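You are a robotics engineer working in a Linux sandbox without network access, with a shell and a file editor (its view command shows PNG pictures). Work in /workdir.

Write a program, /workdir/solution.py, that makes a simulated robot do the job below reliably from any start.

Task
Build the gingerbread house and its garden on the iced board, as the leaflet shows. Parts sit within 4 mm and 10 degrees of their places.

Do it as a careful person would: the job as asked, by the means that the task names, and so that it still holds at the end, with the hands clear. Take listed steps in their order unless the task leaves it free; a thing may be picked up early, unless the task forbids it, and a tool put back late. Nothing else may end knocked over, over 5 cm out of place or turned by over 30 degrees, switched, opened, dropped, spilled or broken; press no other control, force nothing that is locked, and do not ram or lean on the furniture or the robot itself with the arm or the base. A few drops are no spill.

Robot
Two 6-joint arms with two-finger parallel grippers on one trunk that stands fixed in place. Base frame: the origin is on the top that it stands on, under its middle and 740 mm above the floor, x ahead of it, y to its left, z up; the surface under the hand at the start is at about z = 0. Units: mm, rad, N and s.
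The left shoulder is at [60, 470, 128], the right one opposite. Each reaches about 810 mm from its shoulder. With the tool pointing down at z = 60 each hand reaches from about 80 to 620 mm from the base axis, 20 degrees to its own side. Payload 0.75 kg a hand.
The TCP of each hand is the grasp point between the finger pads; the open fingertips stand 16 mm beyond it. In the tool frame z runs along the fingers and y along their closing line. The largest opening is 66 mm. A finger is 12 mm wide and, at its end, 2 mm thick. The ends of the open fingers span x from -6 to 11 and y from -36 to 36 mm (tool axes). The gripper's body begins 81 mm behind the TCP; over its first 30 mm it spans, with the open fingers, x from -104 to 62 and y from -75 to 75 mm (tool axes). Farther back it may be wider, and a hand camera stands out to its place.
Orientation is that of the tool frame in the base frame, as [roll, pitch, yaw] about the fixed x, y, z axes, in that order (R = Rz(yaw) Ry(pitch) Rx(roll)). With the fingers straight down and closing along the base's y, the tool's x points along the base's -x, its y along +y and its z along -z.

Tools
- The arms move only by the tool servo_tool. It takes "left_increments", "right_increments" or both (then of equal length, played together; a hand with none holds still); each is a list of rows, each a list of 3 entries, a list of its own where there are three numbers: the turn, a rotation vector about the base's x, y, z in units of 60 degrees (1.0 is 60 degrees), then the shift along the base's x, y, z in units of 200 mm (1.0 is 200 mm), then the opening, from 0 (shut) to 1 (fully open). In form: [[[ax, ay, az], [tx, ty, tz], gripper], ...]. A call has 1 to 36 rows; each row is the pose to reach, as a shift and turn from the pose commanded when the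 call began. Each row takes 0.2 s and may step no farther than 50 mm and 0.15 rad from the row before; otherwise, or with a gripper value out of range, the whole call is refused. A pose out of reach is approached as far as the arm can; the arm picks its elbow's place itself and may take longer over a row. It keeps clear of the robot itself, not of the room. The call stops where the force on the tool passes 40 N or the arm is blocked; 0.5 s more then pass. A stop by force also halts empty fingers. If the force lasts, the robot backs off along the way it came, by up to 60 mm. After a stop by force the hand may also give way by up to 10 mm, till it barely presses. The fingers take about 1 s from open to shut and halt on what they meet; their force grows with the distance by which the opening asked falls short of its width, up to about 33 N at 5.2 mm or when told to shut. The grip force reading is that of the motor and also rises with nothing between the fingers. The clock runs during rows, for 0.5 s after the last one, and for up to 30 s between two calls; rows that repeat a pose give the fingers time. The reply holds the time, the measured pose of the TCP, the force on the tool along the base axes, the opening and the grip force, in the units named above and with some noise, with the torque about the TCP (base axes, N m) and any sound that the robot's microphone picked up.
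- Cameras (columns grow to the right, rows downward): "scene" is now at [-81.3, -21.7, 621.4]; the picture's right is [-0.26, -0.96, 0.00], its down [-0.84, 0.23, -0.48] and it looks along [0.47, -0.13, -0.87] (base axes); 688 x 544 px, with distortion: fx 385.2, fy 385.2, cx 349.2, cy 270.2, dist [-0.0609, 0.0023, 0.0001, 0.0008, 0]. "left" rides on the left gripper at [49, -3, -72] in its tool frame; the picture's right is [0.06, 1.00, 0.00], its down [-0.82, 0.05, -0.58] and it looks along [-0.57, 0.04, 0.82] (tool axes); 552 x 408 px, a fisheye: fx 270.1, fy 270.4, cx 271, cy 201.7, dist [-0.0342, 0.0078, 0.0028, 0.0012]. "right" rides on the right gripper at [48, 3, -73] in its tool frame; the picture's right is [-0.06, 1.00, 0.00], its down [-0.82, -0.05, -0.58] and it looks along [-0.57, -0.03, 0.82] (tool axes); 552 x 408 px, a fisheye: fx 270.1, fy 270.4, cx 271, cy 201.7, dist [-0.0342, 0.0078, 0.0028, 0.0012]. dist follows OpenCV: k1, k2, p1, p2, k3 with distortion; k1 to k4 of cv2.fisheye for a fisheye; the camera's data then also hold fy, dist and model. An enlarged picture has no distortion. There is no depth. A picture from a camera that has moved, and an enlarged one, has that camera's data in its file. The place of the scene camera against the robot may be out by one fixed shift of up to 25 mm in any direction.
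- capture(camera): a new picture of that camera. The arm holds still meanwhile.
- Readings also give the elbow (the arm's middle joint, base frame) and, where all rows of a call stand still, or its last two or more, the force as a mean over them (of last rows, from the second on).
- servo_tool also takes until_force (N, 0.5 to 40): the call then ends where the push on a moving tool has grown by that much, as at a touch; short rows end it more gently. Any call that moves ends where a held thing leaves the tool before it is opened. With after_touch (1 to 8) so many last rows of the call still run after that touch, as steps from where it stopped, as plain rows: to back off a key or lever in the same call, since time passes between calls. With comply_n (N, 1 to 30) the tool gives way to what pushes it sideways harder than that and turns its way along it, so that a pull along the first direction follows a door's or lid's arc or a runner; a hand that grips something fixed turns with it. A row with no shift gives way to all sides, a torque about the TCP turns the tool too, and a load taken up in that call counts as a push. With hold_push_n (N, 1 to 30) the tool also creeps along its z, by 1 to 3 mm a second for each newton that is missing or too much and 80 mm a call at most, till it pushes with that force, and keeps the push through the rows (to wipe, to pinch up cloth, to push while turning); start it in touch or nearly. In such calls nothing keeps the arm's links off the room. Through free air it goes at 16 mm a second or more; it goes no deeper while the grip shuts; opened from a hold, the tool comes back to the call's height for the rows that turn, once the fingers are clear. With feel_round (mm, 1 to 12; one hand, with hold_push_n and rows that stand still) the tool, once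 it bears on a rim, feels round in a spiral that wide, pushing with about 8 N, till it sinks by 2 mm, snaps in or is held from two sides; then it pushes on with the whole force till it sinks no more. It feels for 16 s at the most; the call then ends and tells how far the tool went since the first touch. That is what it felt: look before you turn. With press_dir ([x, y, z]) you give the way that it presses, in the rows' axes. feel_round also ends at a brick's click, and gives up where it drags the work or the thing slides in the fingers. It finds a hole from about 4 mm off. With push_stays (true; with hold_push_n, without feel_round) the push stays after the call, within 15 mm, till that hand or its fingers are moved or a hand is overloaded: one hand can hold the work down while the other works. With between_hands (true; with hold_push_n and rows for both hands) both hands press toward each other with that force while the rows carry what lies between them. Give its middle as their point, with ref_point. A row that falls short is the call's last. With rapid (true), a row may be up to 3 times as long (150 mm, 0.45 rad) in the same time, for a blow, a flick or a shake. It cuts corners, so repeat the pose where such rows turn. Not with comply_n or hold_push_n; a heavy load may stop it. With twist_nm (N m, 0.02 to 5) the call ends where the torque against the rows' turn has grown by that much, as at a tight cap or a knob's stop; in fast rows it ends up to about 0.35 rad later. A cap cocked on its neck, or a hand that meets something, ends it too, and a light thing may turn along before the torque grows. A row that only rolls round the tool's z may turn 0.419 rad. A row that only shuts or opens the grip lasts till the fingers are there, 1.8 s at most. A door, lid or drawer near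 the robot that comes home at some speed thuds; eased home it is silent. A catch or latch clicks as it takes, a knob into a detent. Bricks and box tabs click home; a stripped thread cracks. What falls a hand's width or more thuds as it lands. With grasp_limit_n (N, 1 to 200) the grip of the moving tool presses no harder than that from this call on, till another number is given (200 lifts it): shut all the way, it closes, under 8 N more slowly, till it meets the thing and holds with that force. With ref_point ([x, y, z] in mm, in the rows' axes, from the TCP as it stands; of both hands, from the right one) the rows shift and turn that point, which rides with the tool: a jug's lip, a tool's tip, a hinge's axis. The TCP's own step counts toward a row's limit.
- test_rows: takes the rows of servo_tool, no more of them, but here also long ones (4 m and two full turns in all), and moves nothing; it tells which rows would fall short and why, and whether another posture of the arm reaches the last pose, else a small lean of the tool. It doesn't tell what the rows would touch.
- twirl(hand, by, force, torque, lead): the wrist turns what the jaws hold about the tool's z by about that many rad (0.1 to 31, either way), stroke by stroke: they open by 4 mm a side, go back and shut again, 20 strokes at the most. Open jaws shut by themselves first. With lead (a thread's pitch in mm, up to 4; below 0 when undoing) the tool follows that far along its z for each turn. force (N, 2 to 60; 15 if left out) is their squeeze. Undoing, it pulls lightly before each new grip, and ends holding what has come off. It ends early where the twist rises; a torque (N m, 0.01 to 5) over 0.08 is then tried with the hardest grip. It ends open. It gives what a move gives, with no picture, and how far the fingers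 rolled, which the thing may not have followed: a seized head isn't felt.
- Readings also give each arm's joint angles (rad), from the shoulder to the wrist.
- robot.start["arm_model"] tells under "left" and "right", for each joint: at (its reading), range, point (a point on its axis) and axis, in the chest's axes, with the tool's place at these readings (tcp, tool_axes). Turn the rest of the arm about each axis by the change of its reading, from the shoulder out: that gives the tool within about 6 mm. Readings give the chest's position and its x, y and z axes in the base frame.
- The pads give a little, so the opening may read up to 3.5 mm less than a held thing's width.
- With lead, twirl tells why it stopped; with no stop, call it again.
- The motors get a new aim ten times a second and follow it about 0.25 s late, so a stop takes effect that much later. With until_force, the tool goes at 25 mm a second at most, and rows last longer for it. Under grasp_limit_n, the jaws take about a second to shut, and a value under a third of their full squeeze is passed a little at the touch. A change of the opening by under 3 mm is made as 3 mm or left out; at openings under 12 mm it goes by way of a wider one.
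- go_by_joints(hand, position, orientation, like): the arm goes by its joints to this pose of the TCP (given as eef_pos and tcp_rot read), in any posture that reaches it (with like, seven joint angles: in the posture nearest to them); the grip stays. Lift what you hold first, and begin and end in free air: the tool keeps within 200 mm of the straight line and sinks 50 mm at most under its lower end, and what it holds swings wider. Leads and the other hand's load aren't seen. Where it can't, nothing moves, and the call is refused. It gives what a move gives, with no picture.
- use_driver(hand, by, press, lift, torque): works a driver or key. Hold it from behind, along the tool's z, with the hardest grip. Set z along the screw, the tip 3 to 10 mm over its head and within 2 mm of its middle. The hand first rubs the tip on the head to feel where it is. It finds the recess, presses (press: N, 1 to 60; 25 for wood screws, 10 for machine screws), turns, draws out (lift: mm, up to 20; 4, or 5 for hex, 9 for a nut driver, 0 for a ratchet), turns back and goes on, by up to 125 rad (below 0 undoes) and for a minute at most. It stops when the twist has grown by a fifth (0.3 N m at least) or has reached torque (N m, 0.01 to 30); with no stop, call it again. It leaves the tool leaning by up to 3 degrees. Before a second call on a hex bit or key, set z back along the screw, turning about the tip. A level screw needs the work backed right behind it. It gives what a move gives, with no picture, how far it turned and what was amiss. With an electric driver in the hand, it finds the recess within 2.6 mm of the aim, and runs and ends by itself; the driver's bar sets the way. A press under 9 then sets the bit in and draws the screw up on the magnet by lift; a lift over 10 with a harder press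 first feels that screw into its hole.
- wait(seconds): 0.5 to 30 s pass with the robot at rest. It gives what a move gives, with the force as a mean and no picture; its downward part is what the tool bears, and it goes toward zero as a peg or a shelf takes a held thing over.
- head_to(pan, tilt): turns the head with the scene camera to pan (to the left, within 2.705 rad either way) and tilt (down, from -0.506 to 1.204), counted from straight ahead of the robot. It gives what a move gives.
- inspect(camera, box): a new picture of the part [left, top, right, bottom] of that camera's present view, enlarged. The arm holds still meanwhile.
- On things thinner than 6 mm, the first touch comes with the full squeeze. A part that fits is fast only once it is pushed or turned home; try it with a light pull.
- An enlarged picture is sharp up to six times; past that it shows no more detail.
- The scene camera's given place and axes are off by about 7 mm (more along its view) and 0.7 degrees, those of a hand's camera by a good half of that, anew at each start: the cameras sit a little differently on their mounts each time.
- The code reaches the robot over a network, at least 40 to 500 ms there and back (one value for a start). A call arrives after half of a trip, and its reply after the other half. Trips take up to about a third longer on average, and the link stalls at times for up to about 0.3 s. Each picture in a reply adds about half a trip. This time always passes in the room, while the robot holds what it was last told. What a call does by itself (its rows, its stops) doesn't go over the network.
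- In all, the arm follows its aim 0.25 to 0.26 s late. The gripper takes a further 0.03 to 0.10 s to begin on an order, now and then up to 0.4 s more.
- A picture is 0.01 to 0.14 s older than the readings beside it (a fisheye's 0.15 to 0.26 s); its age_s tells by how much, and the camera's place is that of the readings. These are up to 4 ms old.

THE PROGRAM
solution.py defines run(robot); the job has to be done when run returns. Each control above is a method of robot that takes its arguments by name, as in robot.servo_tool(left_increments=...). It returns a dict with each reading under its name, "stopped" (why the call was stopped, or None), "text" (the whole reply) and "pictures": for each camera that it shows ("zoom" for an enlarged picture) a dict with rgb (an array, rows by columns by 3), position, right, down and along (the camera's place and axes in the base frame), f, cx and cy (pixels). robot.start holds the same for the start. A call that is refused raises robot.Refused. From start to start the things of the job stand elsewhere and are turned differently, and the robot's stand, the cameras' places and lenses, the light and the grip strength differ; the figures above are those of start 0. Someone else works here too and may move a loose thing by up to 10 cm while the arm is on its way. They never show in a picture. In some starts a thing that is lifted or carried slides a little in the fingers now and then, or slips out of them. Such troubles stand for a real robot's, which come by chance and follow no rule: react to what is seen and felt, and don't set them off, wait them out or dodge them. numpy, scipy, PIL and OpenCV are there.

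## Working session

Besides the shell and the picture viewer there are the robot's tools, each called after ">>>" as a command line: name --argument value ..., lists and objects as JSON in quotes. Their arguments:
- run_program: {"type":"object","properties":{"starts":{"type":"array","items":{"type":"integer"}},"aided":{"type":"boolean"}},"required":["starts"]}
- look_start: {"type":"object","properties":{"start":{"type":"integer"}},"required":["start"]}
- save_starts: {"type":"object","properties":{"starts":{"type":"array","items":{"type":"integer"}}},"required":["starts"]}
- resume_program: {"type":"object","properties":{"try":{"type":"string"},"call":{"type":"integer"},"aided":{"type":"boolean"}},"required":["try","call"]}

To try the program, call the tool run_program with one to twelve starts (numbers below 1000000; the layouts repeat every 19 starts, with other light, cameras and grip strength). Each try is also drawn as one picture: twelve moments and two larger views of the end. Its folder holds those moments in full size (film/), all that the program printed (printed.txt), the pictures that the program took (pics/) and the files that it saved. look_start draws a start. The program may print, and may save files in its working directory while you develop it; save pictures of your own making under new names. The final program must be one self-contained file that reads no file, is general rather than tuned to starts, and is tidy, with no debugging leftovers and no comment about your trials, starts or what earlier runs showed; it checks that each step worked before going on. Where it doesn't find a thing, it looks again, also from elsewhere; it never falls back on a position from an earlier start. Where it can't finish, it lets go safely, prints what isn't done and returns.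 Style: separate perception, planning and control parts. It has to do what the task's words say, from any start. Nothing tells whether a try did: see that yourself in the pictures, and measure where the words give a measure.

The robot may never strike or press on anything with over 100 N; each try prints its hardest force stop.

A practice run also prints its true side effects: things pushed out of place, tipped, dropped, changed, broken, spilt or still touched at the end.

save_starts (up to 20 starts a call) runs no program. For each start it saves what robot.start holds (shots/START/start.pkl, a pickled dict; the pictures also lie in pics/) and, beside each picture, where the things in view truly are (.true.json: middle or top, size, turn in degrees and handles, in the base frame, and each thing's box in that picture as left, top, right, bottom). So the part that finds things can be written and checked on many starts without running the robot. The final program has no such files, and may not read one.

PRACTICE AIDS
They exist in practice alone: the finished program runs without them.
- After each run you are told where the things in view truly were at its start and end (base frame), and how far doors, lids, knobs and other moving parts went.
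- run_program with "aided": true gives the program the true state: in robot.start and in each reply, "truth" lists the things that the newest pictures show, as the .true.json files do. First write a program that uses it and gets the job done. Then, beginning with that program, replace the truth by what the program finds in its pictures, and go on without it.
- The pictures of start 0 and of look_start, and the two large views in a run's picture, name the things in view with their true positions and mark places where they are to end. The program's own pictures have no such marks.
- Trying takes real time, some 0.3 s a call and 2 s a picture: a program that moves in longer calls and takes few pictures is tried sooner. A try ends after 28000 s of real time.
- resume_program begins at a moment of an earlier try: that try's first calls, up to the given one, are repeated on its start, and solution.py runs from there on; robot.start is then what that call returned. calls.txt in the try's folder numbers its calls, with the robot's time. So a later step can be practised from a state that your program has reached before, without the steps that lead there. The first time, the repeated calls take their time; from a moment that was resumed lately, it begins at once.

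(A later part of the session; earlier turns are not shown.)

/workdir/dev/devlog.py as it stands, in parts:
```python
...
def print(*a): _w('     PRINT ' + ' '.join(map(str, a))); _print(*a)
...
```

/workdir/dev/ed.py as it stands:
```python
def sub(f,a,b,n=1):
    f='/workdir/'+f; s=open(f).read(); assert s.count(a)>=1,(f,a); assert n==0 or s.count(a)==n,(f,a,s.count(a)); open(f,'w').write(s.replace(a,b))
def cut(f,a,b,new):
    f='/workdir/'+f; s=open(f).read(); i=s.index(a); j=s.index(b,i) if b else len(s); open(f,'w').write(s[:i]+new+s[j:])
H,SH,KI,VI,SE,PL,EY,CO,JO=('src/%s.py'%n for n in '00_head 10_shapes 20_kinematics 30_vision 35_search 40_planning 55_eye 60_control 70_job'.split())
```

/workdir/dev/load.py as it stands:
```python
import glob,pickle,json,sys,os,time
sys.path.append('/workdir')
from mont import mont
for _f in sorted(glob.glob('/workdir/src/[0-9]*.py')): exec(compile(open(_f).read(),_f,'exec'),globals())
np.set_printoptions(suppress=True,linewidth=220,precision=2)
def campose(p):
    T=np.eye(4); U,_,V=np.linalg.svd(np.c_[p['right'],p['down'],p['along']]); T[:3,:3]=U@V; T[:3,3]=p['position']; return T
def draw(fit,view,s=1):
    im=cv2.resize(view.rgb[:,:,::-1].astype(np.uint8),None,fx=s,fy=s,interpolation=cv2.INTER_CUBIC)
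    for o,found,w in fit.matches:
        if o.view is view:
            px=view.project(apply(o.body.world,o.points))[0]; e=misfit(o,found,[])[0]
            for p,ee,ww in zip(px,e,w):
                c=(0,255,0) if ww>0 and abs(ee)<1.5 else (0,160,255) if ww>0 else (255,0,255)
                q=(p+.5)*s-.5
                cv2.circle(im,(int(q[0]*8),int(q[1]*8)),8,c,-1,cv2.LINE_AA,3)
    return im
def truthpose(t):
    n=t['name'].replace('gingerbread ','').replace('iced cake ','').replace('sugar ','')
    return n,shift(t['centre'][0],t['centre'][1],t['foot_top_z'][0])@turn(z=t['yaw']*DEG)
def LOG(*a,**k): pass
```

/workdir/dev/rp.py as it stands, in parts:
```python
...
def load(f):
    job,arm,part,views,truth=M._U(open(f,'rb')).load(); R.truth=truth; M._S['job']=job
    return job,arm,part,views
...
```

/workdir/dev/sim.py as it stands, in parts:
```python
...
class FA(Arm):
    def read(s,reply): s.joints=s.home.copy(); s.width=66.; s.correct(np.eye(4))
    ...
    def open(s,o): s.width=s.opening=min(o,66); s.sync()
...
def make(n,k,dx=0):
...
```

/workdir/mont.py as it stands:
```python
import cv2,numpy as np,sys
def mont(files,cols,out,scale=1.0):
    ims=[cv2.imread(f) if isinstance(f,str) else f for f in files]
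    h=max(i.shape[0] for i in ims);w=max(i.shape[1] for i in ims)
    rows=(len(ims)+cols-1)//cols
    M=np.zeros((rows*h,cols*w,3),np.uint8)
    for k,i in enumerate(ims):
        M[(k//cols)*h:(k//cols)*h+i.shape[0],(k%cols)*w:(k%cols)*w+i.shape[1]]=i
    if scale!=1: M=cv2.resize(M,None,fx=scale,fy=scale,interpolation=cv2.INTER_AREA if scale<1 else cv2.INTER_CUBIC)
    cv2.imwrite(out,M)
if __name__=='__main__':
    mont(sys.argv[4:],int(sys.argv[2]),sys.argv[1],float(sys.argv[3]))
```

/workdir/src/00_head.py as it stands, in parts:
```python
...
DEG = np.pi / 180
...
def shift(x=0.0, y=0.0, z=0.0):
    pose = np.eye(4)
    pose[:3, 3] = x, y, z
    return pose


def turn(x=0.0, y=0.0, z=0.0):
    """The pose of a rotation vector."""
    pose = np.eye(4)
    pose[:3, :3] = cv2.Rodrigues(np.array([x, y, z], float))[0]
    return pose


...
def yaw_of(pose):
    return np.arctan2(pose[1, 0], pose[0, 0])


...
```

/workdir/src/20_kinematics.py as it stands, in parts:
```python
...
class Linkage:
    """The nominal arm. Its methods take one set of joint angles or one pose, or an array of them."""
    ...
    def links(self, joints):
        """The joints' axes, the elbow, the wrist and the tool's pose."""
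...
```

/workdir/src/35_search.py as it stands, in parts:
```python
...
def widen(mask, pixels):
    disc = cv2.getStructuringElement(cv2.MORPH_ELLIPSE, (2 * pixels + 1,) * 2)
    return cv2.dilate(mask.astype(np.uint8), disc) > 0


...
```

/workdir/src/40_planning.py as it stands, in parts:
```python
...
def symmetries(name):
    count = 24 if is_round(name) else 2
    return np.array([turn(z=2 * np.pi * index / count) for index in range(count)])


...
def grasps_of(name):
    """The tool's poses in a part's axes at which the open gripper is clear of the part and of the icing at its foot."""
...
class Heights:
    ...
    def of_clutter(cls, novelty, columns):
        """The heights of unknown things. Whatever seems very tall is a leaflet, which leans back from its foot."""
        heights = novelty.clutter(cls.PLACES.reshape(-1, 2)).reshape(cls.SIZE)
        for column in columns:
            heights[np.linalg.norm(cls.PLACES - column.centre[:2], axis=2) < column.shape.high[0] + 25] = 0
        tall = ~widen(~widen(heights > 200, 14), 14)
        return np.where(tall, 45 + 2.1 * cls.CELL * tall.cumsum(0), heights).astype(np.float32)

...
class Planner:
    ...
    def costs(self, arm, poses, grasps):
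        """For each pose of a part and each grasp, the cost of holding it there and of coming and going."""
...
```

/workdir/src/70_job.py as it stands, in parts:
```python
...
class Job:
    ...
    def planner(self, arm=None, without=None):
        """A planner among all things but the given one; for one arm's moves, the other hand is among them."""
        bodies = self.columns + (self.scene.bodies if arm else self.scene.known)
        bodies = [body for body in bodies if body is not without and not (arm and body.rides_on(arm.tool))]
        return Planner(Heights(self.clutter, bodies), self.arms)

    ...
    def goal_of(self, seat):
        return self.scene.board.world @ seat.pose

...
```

View /workdir/v/a.png

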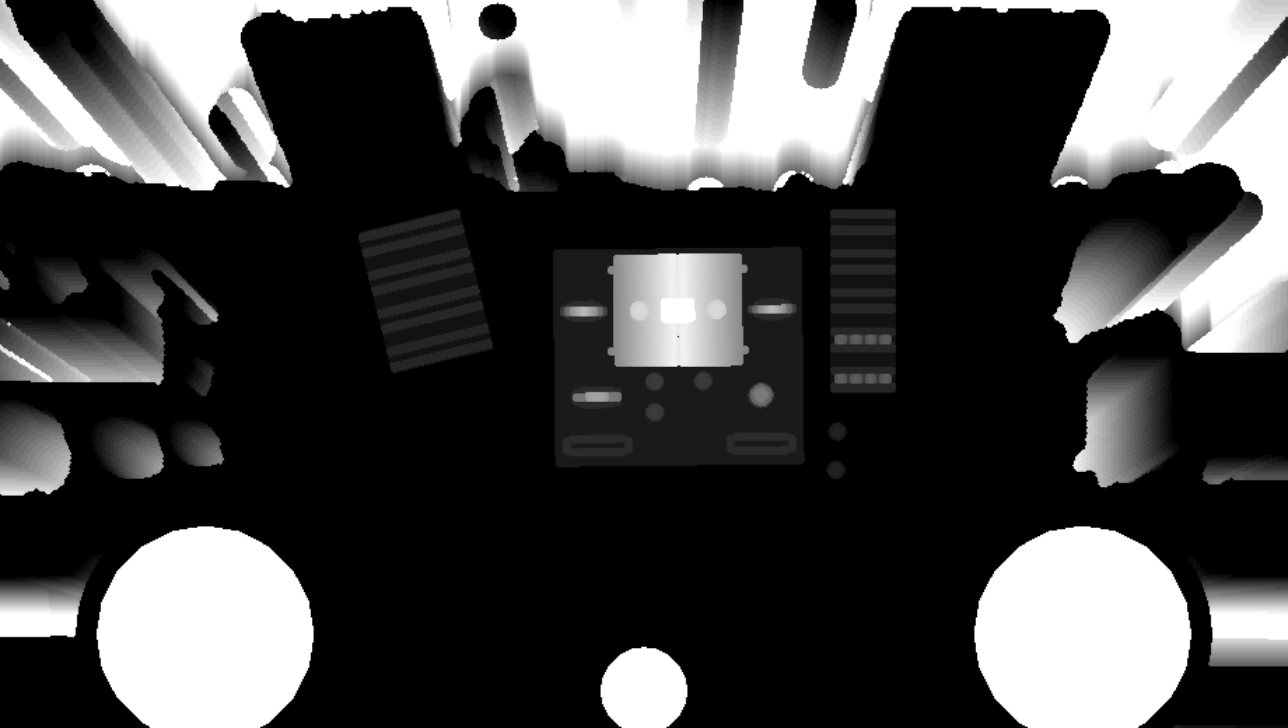

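```bash
cd /workdir; python - <<'E'
exec(open('dev/ed.py').read())
sub(PL,'''        return np.where(tall, 45''','''        heights[widen(tall, 14) & (heights > 15)] = 15
        return np.where(tall, 45''')
E
cd dev; export OMP_NUM_THREADS=1; (python sim.py 4:5 5:11 14:1 15:2 dx=25 2:3 2:12 9:3 9:1 > /tmp/a.txt 2>&1 &); python sim.py dx=45 2:3 2:12 9:3 2:1 dx=70 2:3 dx=0 2:1 9:1 9:12 > /tmp/b.txt 2>&1; sleep 15; cat /tmp/a.txt /tmp/b.txt
```

```text
4:5 x358 25s rr:Lt2.4 lt:Rh3.2 
5:11 x391 21s lt:Rh3.2 
14:1 x313 20s rr:Lt2.2 
15:2 x387 22s lt:Rh3.2 
2:3 x219 15s [lrg rought there] MISSING 8
2:12 x219 14s rr:Lt2.4 [lrg rought there] MISSING 8
9:3 x234 16s rw:Lh3.4 [lrg rought there] MISSING 8
2:3 x239 16s [lrg rought there] MISSING 8
2:12 x239 14s [lrg rought there] MISSING 8
9:3 x254 15s rw:Lh3.4 [lrg rought there] MISSING 8
2:1 x239 14s [lrg rought there] MISSING 8
2:3 x264 14s [lrg rought there] MISSING 8
2:1 x194 15s rr:Lt2.5 [lrg rought there] MISSING 8
9:1 x209 19s rw:Lh3.7 m:Rh3.6 [lrg rought there] MISSING 8
9:12 x209 18s rw:Lh3.9 m:Rh3.4 [lrg rought there] MISSING 8
```

```bash
cd /workdir/dev; cat > t26.py <<'E'
from sim import *
np.set_printoptions(precision=2)
for spec in sys.argv[1:]:
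  n,k=map(int,spec.split(':'))
  for dx in (0,20,45,70,100):
    job=make(n,k,dx); b=job.scene.board; out=[]
    used=[]
    for seat in job.seats:
        p=next(t for t in job.scene.things if t.name==seat.name and t not in used); used.append(p)
        if 'gum' in seat.name or seat.name in('fence','man','snowman','tree'):
            P=job.planner(without=p); g=grasps_of(seat.name); goal=job.goal_of(seat)@symmetries(seat.name)[:2]
            out.append(''.join(w[0] for w in seat.label.split())+':'+'/'.join('%.1f'%(P.costs(a,goal,g)+g.costs).min() for a in job.arms).replace('inf','-'))
        p.parent,p.pose=b,seat.pose
    print(spec,dx,b.pose[:2,3].round(),round(yaw_of(b.pose)/DEG),' '.join(out))
E
export OMP_NUM_THREADS=1; python t26.py 2:0 9:0 14:0
```

```text
2:0 0 [ 194. -145.] -93 lt:0.0/0.0 rt:-/0.0 s:-/0.1 m:0.9/0.9 lrg:-/- rrg:-/- lyg:-/- ryg:-/1.2 lgg:-/- rgg:-/1.3 lf:-/3.0 rf:-/1.3
2:0 20 [ 214. -145.] -93 lt:0.0/0.0 rt:-/0.0 s:-/0.0 m:0.5/0.4 lrg:-/- rrg:-/- lyg:-/- ryg:-/1.0 lgg:-/0.9 rgg:-/0.8 lf:3.3/1.6 rf:-/0.5
2:0 45 [ 239. -145.] -93 lt:0.0/0.0 rt:-/0.0 s:-/0.0 m:0.2/0.1 lrg:-/- rrg:-/- lyg:-/1.5 ryg:-/0.3 lgg:-/0.3 rgg:-/0.2 lf:1.2/1.3 rf:-/0.1
2:0 70 [ 264. -145.] -93 lt:0.0/0.0 rt:-/0.0 s:-/0.0 m:0.1/0.0 lrg:-/- rrg:-/1.6 lyg:1.9/0.7 ryg:-/0.1 lgg:1.6/0.3 rgg:-/0.0 lf:0.7/0.5 rf:-/0.0
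2:0 100 [ 294. -145.] -93 lt:0.0/0.0 rt:-/0.0 s:-/0.0 m:0.0/0.0 lrg:-/0.9 rrg:-/0.5 lyg:1.4/0.1 ryg:2.0/0.1 lgg:1.1/0.0 rgg:2.0/0.0 lf:0.4/0.1 rf:2.1/0.0
9:0 0 [209. -47.] -91 lt:0.0/0.0 rt:-/0.0 s:-/0.1 m:0.3/- lrg:-/- rrg:-/- lyg:-/- ryg:-/1.5 lgg:-/- rgg:-/1.4 lf:2.9/- rf:-/1.4
9:0 20 [229. -47.] -91 lt:0.0/0.3 rt:-/0.0 s:-/0.0 m:0.1/0.7 lrg:-/- rrg:-/- lyg:-/- ryg:-/1.0 lgg:-/- rgg:-/0.9 lf:1.0/1.9 rf:-/0.7
9:0 45 [254. -47.] -91 lt:0.0/0.0 rt:-/0.0 s:-/0.0 m:0.0/0.3 lrg:-/- rrg:-/- lyg:1.7/2.0 ryg:-/0.6 lgg:1.3/0.7 rgg:-/0.4 lf:0.6/1.5 rf:-/0.2
9:0 70 [279. -47.] -91 lt:0.0/0.0 rt:-/0.0 s:-/0.0 m:0.0/0.1 lrg:-/- rrg:-/1.8 lyg:1.3/1.0 ryg:1.8/0.2 lgg:0.8/0.4 rgg:0.7/0.1 lf:0.3/0.9 rf:1.8/0.0
9:0 100 [309. -47.] -91 lt:0.0/- rt:-/0.0 s:-/0.0 m:0.0/0.0 lrg:-/1.8 rrg:-/0.8 lyg:0.6/0.3 ryg:0.6/0.1 lgg:0.3/0.2 rgg:0.4/0.0 lf:0.0/0.3 rf:0.9/0.0
14:0 0 [313. -98.] -87 lt:0.0/0.3 rt:-/0.0 s:-/0.0 m:0.0/0.0 lrg:-/0.6 rrg:-/0.3 lyg:1.0/0.1 ryg:1.3/0.1 lgg:0.5/0.0 rgg:1.2/0.0 lf:0.2/0.1 rf:1.5/0.0
14:0 20 [333. -98.] -87 lt:0.0/0.3 rt:-/0.0 s:-/0.0 m:0.0/0.0 lrg:-/0.3 rrg:-/0.2 lyg:0.6/0.1 ryg:0.7/0.1 lgg:0.2/0.0 rgg:0.6/0.0 lf:0.0/0.0 rf:1.2/0.0
14:0 45 [358. -98.] -87 lt:0.0/0.3 rt:-/0.0 s:-/0.0 m:0.0/0.0 lrg:2.5/0.2 rrg:1.4/0.2 lyg:0.4/0.1 ryg:0.4/0.1 lgg:0.1/0.0 rgg:0.3/0.0 lf:0.0/0.0 rf:1.1/0.0
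14:0 70 [383. -98.] -87 lt:0.0/- rt:-/0.0 s:0.8/0.0 m:0.0/0.0 lrg:0.8/0.2 rrg:1.2/0.2 lyg:0.3/0.1 ryg:0.1/0.1 lgg:0.0/0.0 rgg:0.2/0.0 lf:0.0/0.0 rf:1.0/0.0
14:0 100 [413. -98.] -87 lt:1.4/- rt:-/- s:0.7/0.0 m:0.0/0.0 lrg:0.5/0.2 rrg:0.7/0.2 lyg:0.1/0.1 ryg:0.3/0.1 lgg:0.0/0.0 rgg:0.1/0.0 lf:0.0/0.0 rf:1.1/0.0
```

```bash
cd /workdir/dev; python - <<'E'
import pickle
s=pickle.load(open('../shots/2/start.pkl','rb'))
for side in ('left','right'):
    m=s['arm_model'][side]
    print(side,[ (k, v) for k,v in m.items() if k!='joints'] if 0 else '')
    js=m['joints'] if 'joints' in m else m
    for j in js: print(j)
import json
t=json.load(open('../shots/2/pics/000_scene.true.json'))
print(json.dumps(t)[:1500])
E
```

```text
left 
at
range
point
axis
slides
tcp
tool_axes
right 
at
range
point
axis
slides
tcp
tool_axes
{"time_s": 0.0, "things": [{"name": "iced cake board", "centre": [194.0, -145.0, 11.0], "size": [264.0, 230.0, 22.0], "yaw": -93.0, "tilt": 0, "foot_top_z": [0.0, 22.0], "box": [298, 233, 463, 370]}, {"name": "window gable", "centre": [463.0, 84.0, 62.0], "size": [148.0, 7.0, 104.0], "yaw": -84.0, "tilt": 0, "foot_top_z": [10.0, 114.0], "box": [194, 177, 265, 212]}, {"name": "door gable", "centre": [422.0, 79.0, 62.0], "size": [148.0, 7.0, 104.0], "yaw": -84.0, "tilt": 0, "foot_top_z": [10.0, 114.0], "box": [198, 193, 271, 233]}, {"name": "gingerbread wall", "centre": [338.0, 70.0, 40.0], "size": [77.0, 7.0, 60.0], "yaw": -84.0, "tilt": 0, "foot_top_z": [10.0, 70.0], "box": [223, 234, 270, 264]}, {"name": "gingerbread wall", "centre": [380.0, 75.0, 40.0], "size": [77.0, 7.0, 60.0], "yaw": -84.0, "tilt": 0, "foot_top_z": [10.0, 70.0], "box": [219, 218, 263, 246]}, {"name": "gingerbread roof", "centre": [413.0, 237.0, 10.0], "size": [82.0, 118.0, 20.0], "yaw": -5.0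, "tilt": 0, "foot_top_z": [0.0, 20.0], "box": [137, 228, 197, 271]}, {"name": "gingerbread roof", "centre": [78.0, 129.0, 10.0], "size": [82.0, 118.0, 20.0], "yaw": -86.0, "tilt": 0, "foot_top_z": [0.0, 20.0], "box": [210, 356, 272, 442]}, {"name": "gingerbread chimney", "centre": [293.0, 258.0, 20.0], "size": [34.0, 24.0, 40.0], "yaw": -70.0, "tilt": 0, "foot_top_z": [0.0, 40.0], "box": [140, 285, 169, 312]}, {"name": "gingerbread tree", "centre": [459.0, -352.0, 50.0], "size": [50.0, 7.0, 80.0], "yaw": -96.0, "tilt
```

```bash
cd /workdir/dev; python - <<'E'
import pickle
s=pickle.load(open('../shots/2/start.pkl','rb'))
for side in ('left','right'):
    m=s['arm_model'][side]
    for k in ('at','range','slides'): print(side,k,m[k])
E
cat > t27.py <<'E'
from sim import *
np.set_printoptions(precision=2)
n,k=map(int,sys.argv[1].split(':'))
job=make(n,k); b=job.scene.board; used=[]; job.clutter*=0; P0=b.pose.copy()
for seat in job.seats:
    p=next(t for t in job.scene.things if t.name==seat.name and t not in used); used.append(p); p.parent,p.pose=b,seat.pose
for t in job.scene.things: t.lost=t is not b and t not in used[:11]
for yaw in (0,15,28,45,-28):
  for dx,dy in ((0,0),(45,0),(32,-32),(70,0)):
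    b.pose=shift(dx,dy)@P0@turn(z=yaw*DEG); P=job.planner(); out=[]
    for seat in job.seats[11:]:
        g=grasps_of(seat.name); goal=job.goal_of(seat)@symmetries(seat.name)[:2]
        out.append('%.1f'%min((P.costs(a,goal,g)+g.costs).min() for a in job.arms))
    print(yaw,dx,dy,' '.join(out))
E
export OMP_NUM_THREADS=1; python t27.py 2:0 > /tmp/a.txt & python t27.py 9:0 > /tmp/b.txt; wait; paste /tmp/a.txt /tmp/b.txt
```

```text
left at [0.00297, -0.06789, 0.0, 1.73014, -0.00157, 1.49138, 0.00262]
left range [[-3.05433, 3.05433], [-1.81514, 1.22173], [0.0, 0.0], [0.03491, 3.10669], [-3.05433, 3.05433], [-1.8326, 2.19911], [-3.05433, 3.05433]]
left slides [False, False, False, False, False, False, False]
right at [0.22794, -0.39549, 0.0, 1.59488, -0.00052, 1.94971, 0.22585]
right range [[-3.05433, 3.05433], [-1.81514, 1.22173], [0.0, 0.0], [0.03491, 3.10669], [-3.05433, 3.05433], [-1.8326, 2.19911], [-3.05433, 3.05433]]
right slides [False, False, False, False, False, False, False]
0 0 0 inf inf inf 1.2 inf 1.2 3.0 1.3	0 0 0 inf inf inf 1.5 inf 1.4 2.9 1.4
0 45 0 inf inf 1.5 0.3 0.3 0.2 1.2 0.1	0 45 0 inf inf 1.7 0.6 0.7 0.4 0.6 0.2
0 32 -32 inf inf 1.7 0.6 0.5 0.2 1.3 0.1	0 32 -32 inf inf inf 0.4 0.8 0.5 0.9 0.2
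0 70 0 inf 1.6 0.7 0.1 0.3 0.0 0.5 0.0	0 70 0 inf 1.8 1.0 0.2 0.4 0.1 0.3 0.0
15 0 0 inf inf inf 0.3 1.6 0.3 1.9 0.1	15 0 0 inf inf inf 0.9 1.8 0.4 2.2 0.2
15 45 0 inf inf 0.8 0.1 0.4 0.0 1.1 0.0	15 45 0 inf inf 1.8 0.1 0.7 0.1 1.3 0.0
15 32 -32 inf inf 1.5 0.1 0.5 0.1 1.1 0.0	15 32 -32 inf inf 1.8 0.3 0.5 0.1 1.3 0.0
15 70 0 1.2 0.5 0.2 0.1 0.1 0.0 0.6 0.0	15 70 0 1.5 0.8 0.5 0.1 0.2 0.0 0.8 0.0
28 0 0 inf inf 1.5 0.2 0.7 0.1 1.4 0.0	28 0 0 inf inf 1.5 0.5 0.7 0.1 1.6 0.0
28 45 0 inf 0.4 0.3 0.1 0.1 0.0 0.9 0.0	28 45 0 inf 0.6 0.5 0.1 0.2 0.0 1.0 0.0
28 32 -32 inf 0.4 0.3 0.1 0.1 0.0 0.9 0.0	28 32 -32 inf 0.8 0.6 0.1 0.2 0.0 1.0 0.0
28 70 0 0.8 0.4 0.1 0.1 0.1 0.0 0.4 0.0	28 70 0 inf 0.3 0.2 0.1 0.1 0.0 0.7 0.0
45 0 0 inf inf 0.2 0.1 0.1 0.0 1.0 0.0	45 0 0 inf inf 0.2 0.1 0.2 0.0 1.1 0.0
45 45 0 1.7 0.7 0.1 0.1 0.0 0.0 0.5 0.0	45 45 0 inf 0.4 0.1 0.1 0.1 0.0 0.8 0.0
45 32 -32 inf 0.9 0.1 0.1 0.1 0.0 0.5 0.0	45 32 -32 inf 0.5 0.1 0.1 0.1 0.0 0.9 0.0
45 70 0 0.9 0.2 0.1 0.1 0.0 0.0 0.2 0.0	45 70 0 1.2 0.4 0.1 0.1 0.0 0.0 0.4 0.0
-28 0 0 inf inf 1.8 inf 0.9 2.7 0.4 3.1	-28 0 0 inf inf 1.2 1.9 0.4 1.7 0.1 1.9
-28 45 0 inf inf 0.9 1.4 0.3 0.7 0.1 1.3	-28 45 0 inf inf 0.8 1.4 0.1 0.6 0.0 1.3
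-28 32 -32 inf inf 1.0 1.7 0.5 0.4 0.2 1.3	-28 32 -32 inf inf 1.3 1.6 0.2 0.7 0.0 1.4
-28 70 0 inf inf 0.3 0.5 0.1 0.3 0.0 0.5	-28 70 0 inf 1.7 0.5 0.5 0.0 0.2 0.0 1.0
```

```bash
cd /workdir/dev; grep -l keepout *.py; head -c 2500 probe4.py; python - <<'E'
import pickle,numpy as np
d=pickle.load(open('keepout.pkl','rb')); print(type(d),len(d)); print(d[:3] if isinstance(d,list) else list(d.items())[:3])
E
ls ../runs | head -60 | tr '\n' ' '
```

```text
an3.py
an4.py
t6.py
t7.py
def main(robot,L,R):
    for a,sg in((L,1),(R,-1)):
        T=a.lk.tool(a.q)
        if T[2,3]<230: a.go(shift(*(T[:3,3]+[-15,sg*40,240-T[2,3]]))@TOOL_DOWN)
        a.go(shift(290,sg*480,270)@TOOL_DOWN)
    robot.head_to(pan=0,tilt=1.05)
    for a,sg in((L,1),(R,-1)):
        a.go(shift(200,sg*130,200)@TOOL_DOWN)
        q=a.lk.joints(shift(90,sg*130,200)@TOOL_DOWN)
        print(a.h,q.round(2),a.test(q,'t',8)[:420])
        for x in (130,100):
            q=a.lk.joints(shift(x,sg*130,200)@TOOL_DOWN)
            rows=a.rows(a.line(a.aim,q,15)); r=robot.servo_tool(**{a.h+'_increments':rows}); a.take(r); a.aim=q
            print(x,a.q.round(2),r[a.h+'_eef_pos'],r['stopped'],r['text'][:200].split('time_s')[0])
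            if r['stopped'] or 'reach' in r['text']: break
        robot.capture(camera='scene')
        try:
            r=robot.go_by_joints(hand=a.h,position=[100,sg*130,200],orientation=[np.pi,0,np.pi]); print('gbj',r[a.h+'_joint angles'],r[a.h+'_eef_pos']); a.take(r)
        except robot.Refused as e: print('refused',str(e)[:300])
        a.anchor(); a.go(shift(290,sg*480,270)@TOOL_DOWN)
<class 'list'> 780
[{'h': 'left', 'tag': 'mast', 'q': array([-1.31749198,  0.49511286,  1.55340413, -0.15798141,  0.50691008,
       -0.35004489]), 'kind': 'ok', 'oa': array([ 2.03558506e-01, -3.97553750e-01,  1.87750959e+00, -1.23256430e-03,
        1.64451224e+00,  2.02579954e-01]), 'oq': array([ 0.20484265, -0.37504295,  1.87721211,  0.00392952,  1.64066444,
        0.20152549])}, {'h': 'left', 'tag': 'mast', 'q': array([-1.33578136,  0.52492421,  1.44573964,  0.10035229,  1.139379  ,
        1.95701436]), 'bad': array([-1.34849103,  0.53859007,  1.43998292,  0.10253596,  1.13115011,
        2.01495986]), 'kind': 'joint 6 at its end (1 is at the shoulder)', 'oa': array([ 2.03558506e-01, -3.97553750e-01,  1.87750959e+00, -1.23256430e-03,
        1.64451224e+00,  2.02579954e-01]), 'oq': array([ 0.20484265, -0.37504295,  1.87721211,  0.00392952,  1.64066444,
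        0.20152549])}, {'h': 'left', 'tag': 'mast', 'q': array([-1.33840039,  0.50335011,  1.35299552, -0.07243648,  1.2503415 ,
        0.08104261]), 'bad': array([-1.39251102,  0.5593144 ,  1.32016322, -0.07888862,  1.22554916,
        0.15611365]), 'kind': "the arm would meet the robot's body", 'oa': array([ 2.03558506e-01, -3.97553750e-01,  1.87750959e+00, -1.23256430e-03,
        1.64451224e+00,  2.02579954e-01]), 'oq': array([ 0.20484265, -0.37504295,  1.87721211,  0.00392952,  1.64066444,
        0.20152549])}]
002_start2 003_start2 004_start2 005_start2 006_start2 007_start14 007_start4 008_start14 009_start0 009_start1 009_start2 009_start3 009_start4 009_start5 009_start6 009_start7 009_start8 009_start9 010_start10 010_start11 010_start12 010_start13 010_start14 010_start15 010_start16 010_start17 010_start18 011_start2 012_start4 013_start0 013_start4 013_start7 014_start0 014_start1 014_start4 014_start7 015_start1 016_start4 017_start0 017_start1 017_start4 017_start7 018_start0 018_start1 018_start10 018_start4 018_start5 018_start7 
```

```bash
cd /workdir/dev; cat ../runs/011_start2/printed.txt | cut -c1-600 | head -20; python - <<'E'
from load import *
import collections
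d=pickle.load(open('keepout.pkl','rb'))
print(collections.Counter((x['h'],x['tag'],x['kind'][:30]) for x in d))
rows=[]
for x in d:
    sg=1 if x['h']=='left' else -1; lk=Linkage((60,470*sg,128))
    if -sg*x['q'][0]>1.25:
        _,e,w,t=lk.links(x['q']); b=x.get('bad')
        rows.append((x['kind'][:22],round(-sg*x['q'][0],3),None if b is None else round(-sg*b[0],3),w.round(),t[:3,3].round()))
rows.sort(key=lambda r:(r[0],r[1]))
for r in rows[::max(len(rows)//45,1)]: print(*r)
print(max(r[1] for r in rows))
E
```

```text
left [-1.48 -0.06  1.73  0.    1.47 -1.48] left hand would fall short: row 5, 6, 7, 8 (row 5: the arm would meet the robot's body; short by 11.0 mm and 0.0 rad; no clear posture reaches the last pose from here; it does with the tool turned by [0.0, 0.262, 0.0] rad about the base axes)
130 [-1.34  0.01  1.69  0.    1.47 -1.34] [142.2, 126.2, 190.5] None 
refused it found no way there; nothing moved
right [ 1.48 -0.06  1.73 -0.    1.47  1.48] right hand would fall short: row 5, 6, 7, 8 (row 5: the arm would meet the robot's body; short by 11.0 mm and 0.0 rad; no clear posture reaches the last pose from here; it does with the tool turned by [0.0, 0.262, 0.0] rad about the base axes)
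130 [ 1.33 -0.    1.7   0.    1.47  1.34] [142.2, -127.6, 190.0] None 
refused it found no way there; nothing moved
Counter({('left', 'hands', 'ok'): 273, ('left', 'mast', "the arm would meet the robot's"): 185, ('left', 'self', "the arm would meet the robot's"): 74, ('left', 'mast', 'ok'): 61, ('left', 'self', 'ok'): 46, ('right', 'mast', "the arm would meet the robot's"): 46, ('left', 'hands', 'the arm would meet the other a'): 22, ('right', 'self', 'ok'): 15, ('left', 'mast', 'joint 6 at its end (1 is at th'): 14, ('right', 'self', "the arm would meet the robot's"): 11, ('right', 'mast', 'ok'): 10, ('left', 'self', 'joint 6 at its end (1 is at th'): 9, ('left', 'hands', 'joint 6 at its end (1 is at th'): 5, ('right', 'mast', 'joint 6 at its end (1 is at th'): 4, ('right', 'self', 'joint 6 at its end (1 is at th'): 4, ('left', 'self', 'joint 5 at its end (1 is at th'): 1})
joint 6 at its end (1  1.262 1.32 [161. 155. 254.] [211. 131.  62.]
joint 6 at its end (1  1.322 1.405 [173.  24. 291.] [285.  70. 132.]
ok 1.27 None [188.  59. 118.] [ 31. 130.  15.]
ok 1.293 None [182.  42. 165.] [ 75. 119.  15.]
ok 1.301 None [127. 227. 249.] [ 70. 300.  72.]
ok 1.317 None [195. -51. 376.] [192. -41. 177.]
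ok 1.34 None [171.   1. 212.] [136.   4.  15.]
the arm would meet the 1.303 1.344 [194. -17. 383.] [106. -19. 204.]
the arm would meet the 1.336 1.394 [156.  68. 280.] [286.  71. 128.]
the arm would meet the 1.336 1.424 [130. 177. 238.] [295. 201. 129.]
the arm would meet the 1.337 1.365 [143. 124. 225.] [283.  89.  87.]
the arm would meet the 1.337 1.353 [167.  21. 262.] [205.  90.  79.]
the arm would meet the 1.338 1.386 [176. -18. 254.] [208. -27.  57.]
the arm would meet the 1.338 1.412 [163.  36. 325.] [148.  52. 127.]
the arm would meet the 1.338 1.437 [161.  44. 333.] [207. 106. 148.]
the arm would meet the 1.338 1.405 [138. 140. 277.] [250. 146. 111.]
the arm would meet the 1.338 1.378 [180. -38. 274.] [173. -14.  75.]
the arm would meet the 1.338 1.377 [135. 152. 239.] [162. 158.  41.]
the arm would meet the 1.338 1.37 [160.  46. 286.] [234.  50. 101.]
the arm would meet the 1.338 1.398 [177. -22. 270.] [121.  10.  81.]
the arm would meet the 1.338 1.357 [114. 241. 339.] [116. 286. 144.]
the arm would meet the 1.339 1.387 [157.  61. 246.] [213. 148.  75.]
the arm would meet the 1.339 1.351 [187. -69. 302.] [219. -32. 108.]
the arm would meet the 1.339 1.357 [145. 110. 231.] [182.  79.  37.]
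the arm would meet the 1.339 1.381 [157.  60. 354.] [153.  58. 154.]
the arm would meet the 1.339 1.372 [163.  32. 264.] [174.   2.  67.]
the arm would meet the 1.339 1.399 [168.  13. 299.] [164.  11.  99.]
the arm would meet the 1.339 1.42 [152.  80. 312.] [182. 161. 131.]
the arm would meet the 1.339 1.399 [164.  28. 254.] [135.  35.  56.]
the arm would meet the 1.339 1.364 [158. -54. 289.] [ 188. -100.   97.]
the arm would meet the 1.339 1.398 [175.  19. 272.] [118.  36.  82.]
the arm would meet the 1.34 1.395 [181. -47. 240.] [136.  59.  77.]
the arm would meet the 1.34 1.384 [142. 120. 409.] [141. 110. 209.]
the arm would meet the 1.34 1.381 [149.  91. 271.] [172. 134.  77.]
the arm would meet the 1.34 1.38 [133. 160. 246.] [137. 149.  46.]
the arm would meet the 1.34 1.382 [169.   6. 270.] [252.  76. 103.]
the arm would meet the 1.34 1.39 [120. 217. 149.] [147. 367.  20.]
the arm would meet the 1.34 1.354 [ 133. -158.  360.] [  96. -111.  169.]
the arm would meet the 1.341 1.427 [153.  72. 356.] [196. 162. 183.]
the arm would meet the 1.341 1.35 [181. -45. 320.] [198. -50. 121.]
the arm would meet the 1.341 1.364 [158. -50. 241.] [131. -52.  43.]
the arm would meet the 1.341 1.379 [ 138. -138.  280.] [ 112. -128.   82.]
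the arm would meet the 1.341 1.357 [ 142. -122.  286.] [ 142. -120.   86.]
the arm would meet the 1.342 1.408 [157.  52. 224.] [198. 163.  63.]
the arm would meet the 1.342 1.367 [ 136. -145.  291.] [ 139. -136.   91.]
the arm would meet the 1.343 1.374 [ 114. -239.  199.] [ 241. -123.   98.]
the arm would meet the 1.345 1.445 [150.  78. 295.] [240. 106. 119.]
the arm would meet the 1.348 1.436 [118. 214. 373.] [102. 265. 180.]
1.393
```

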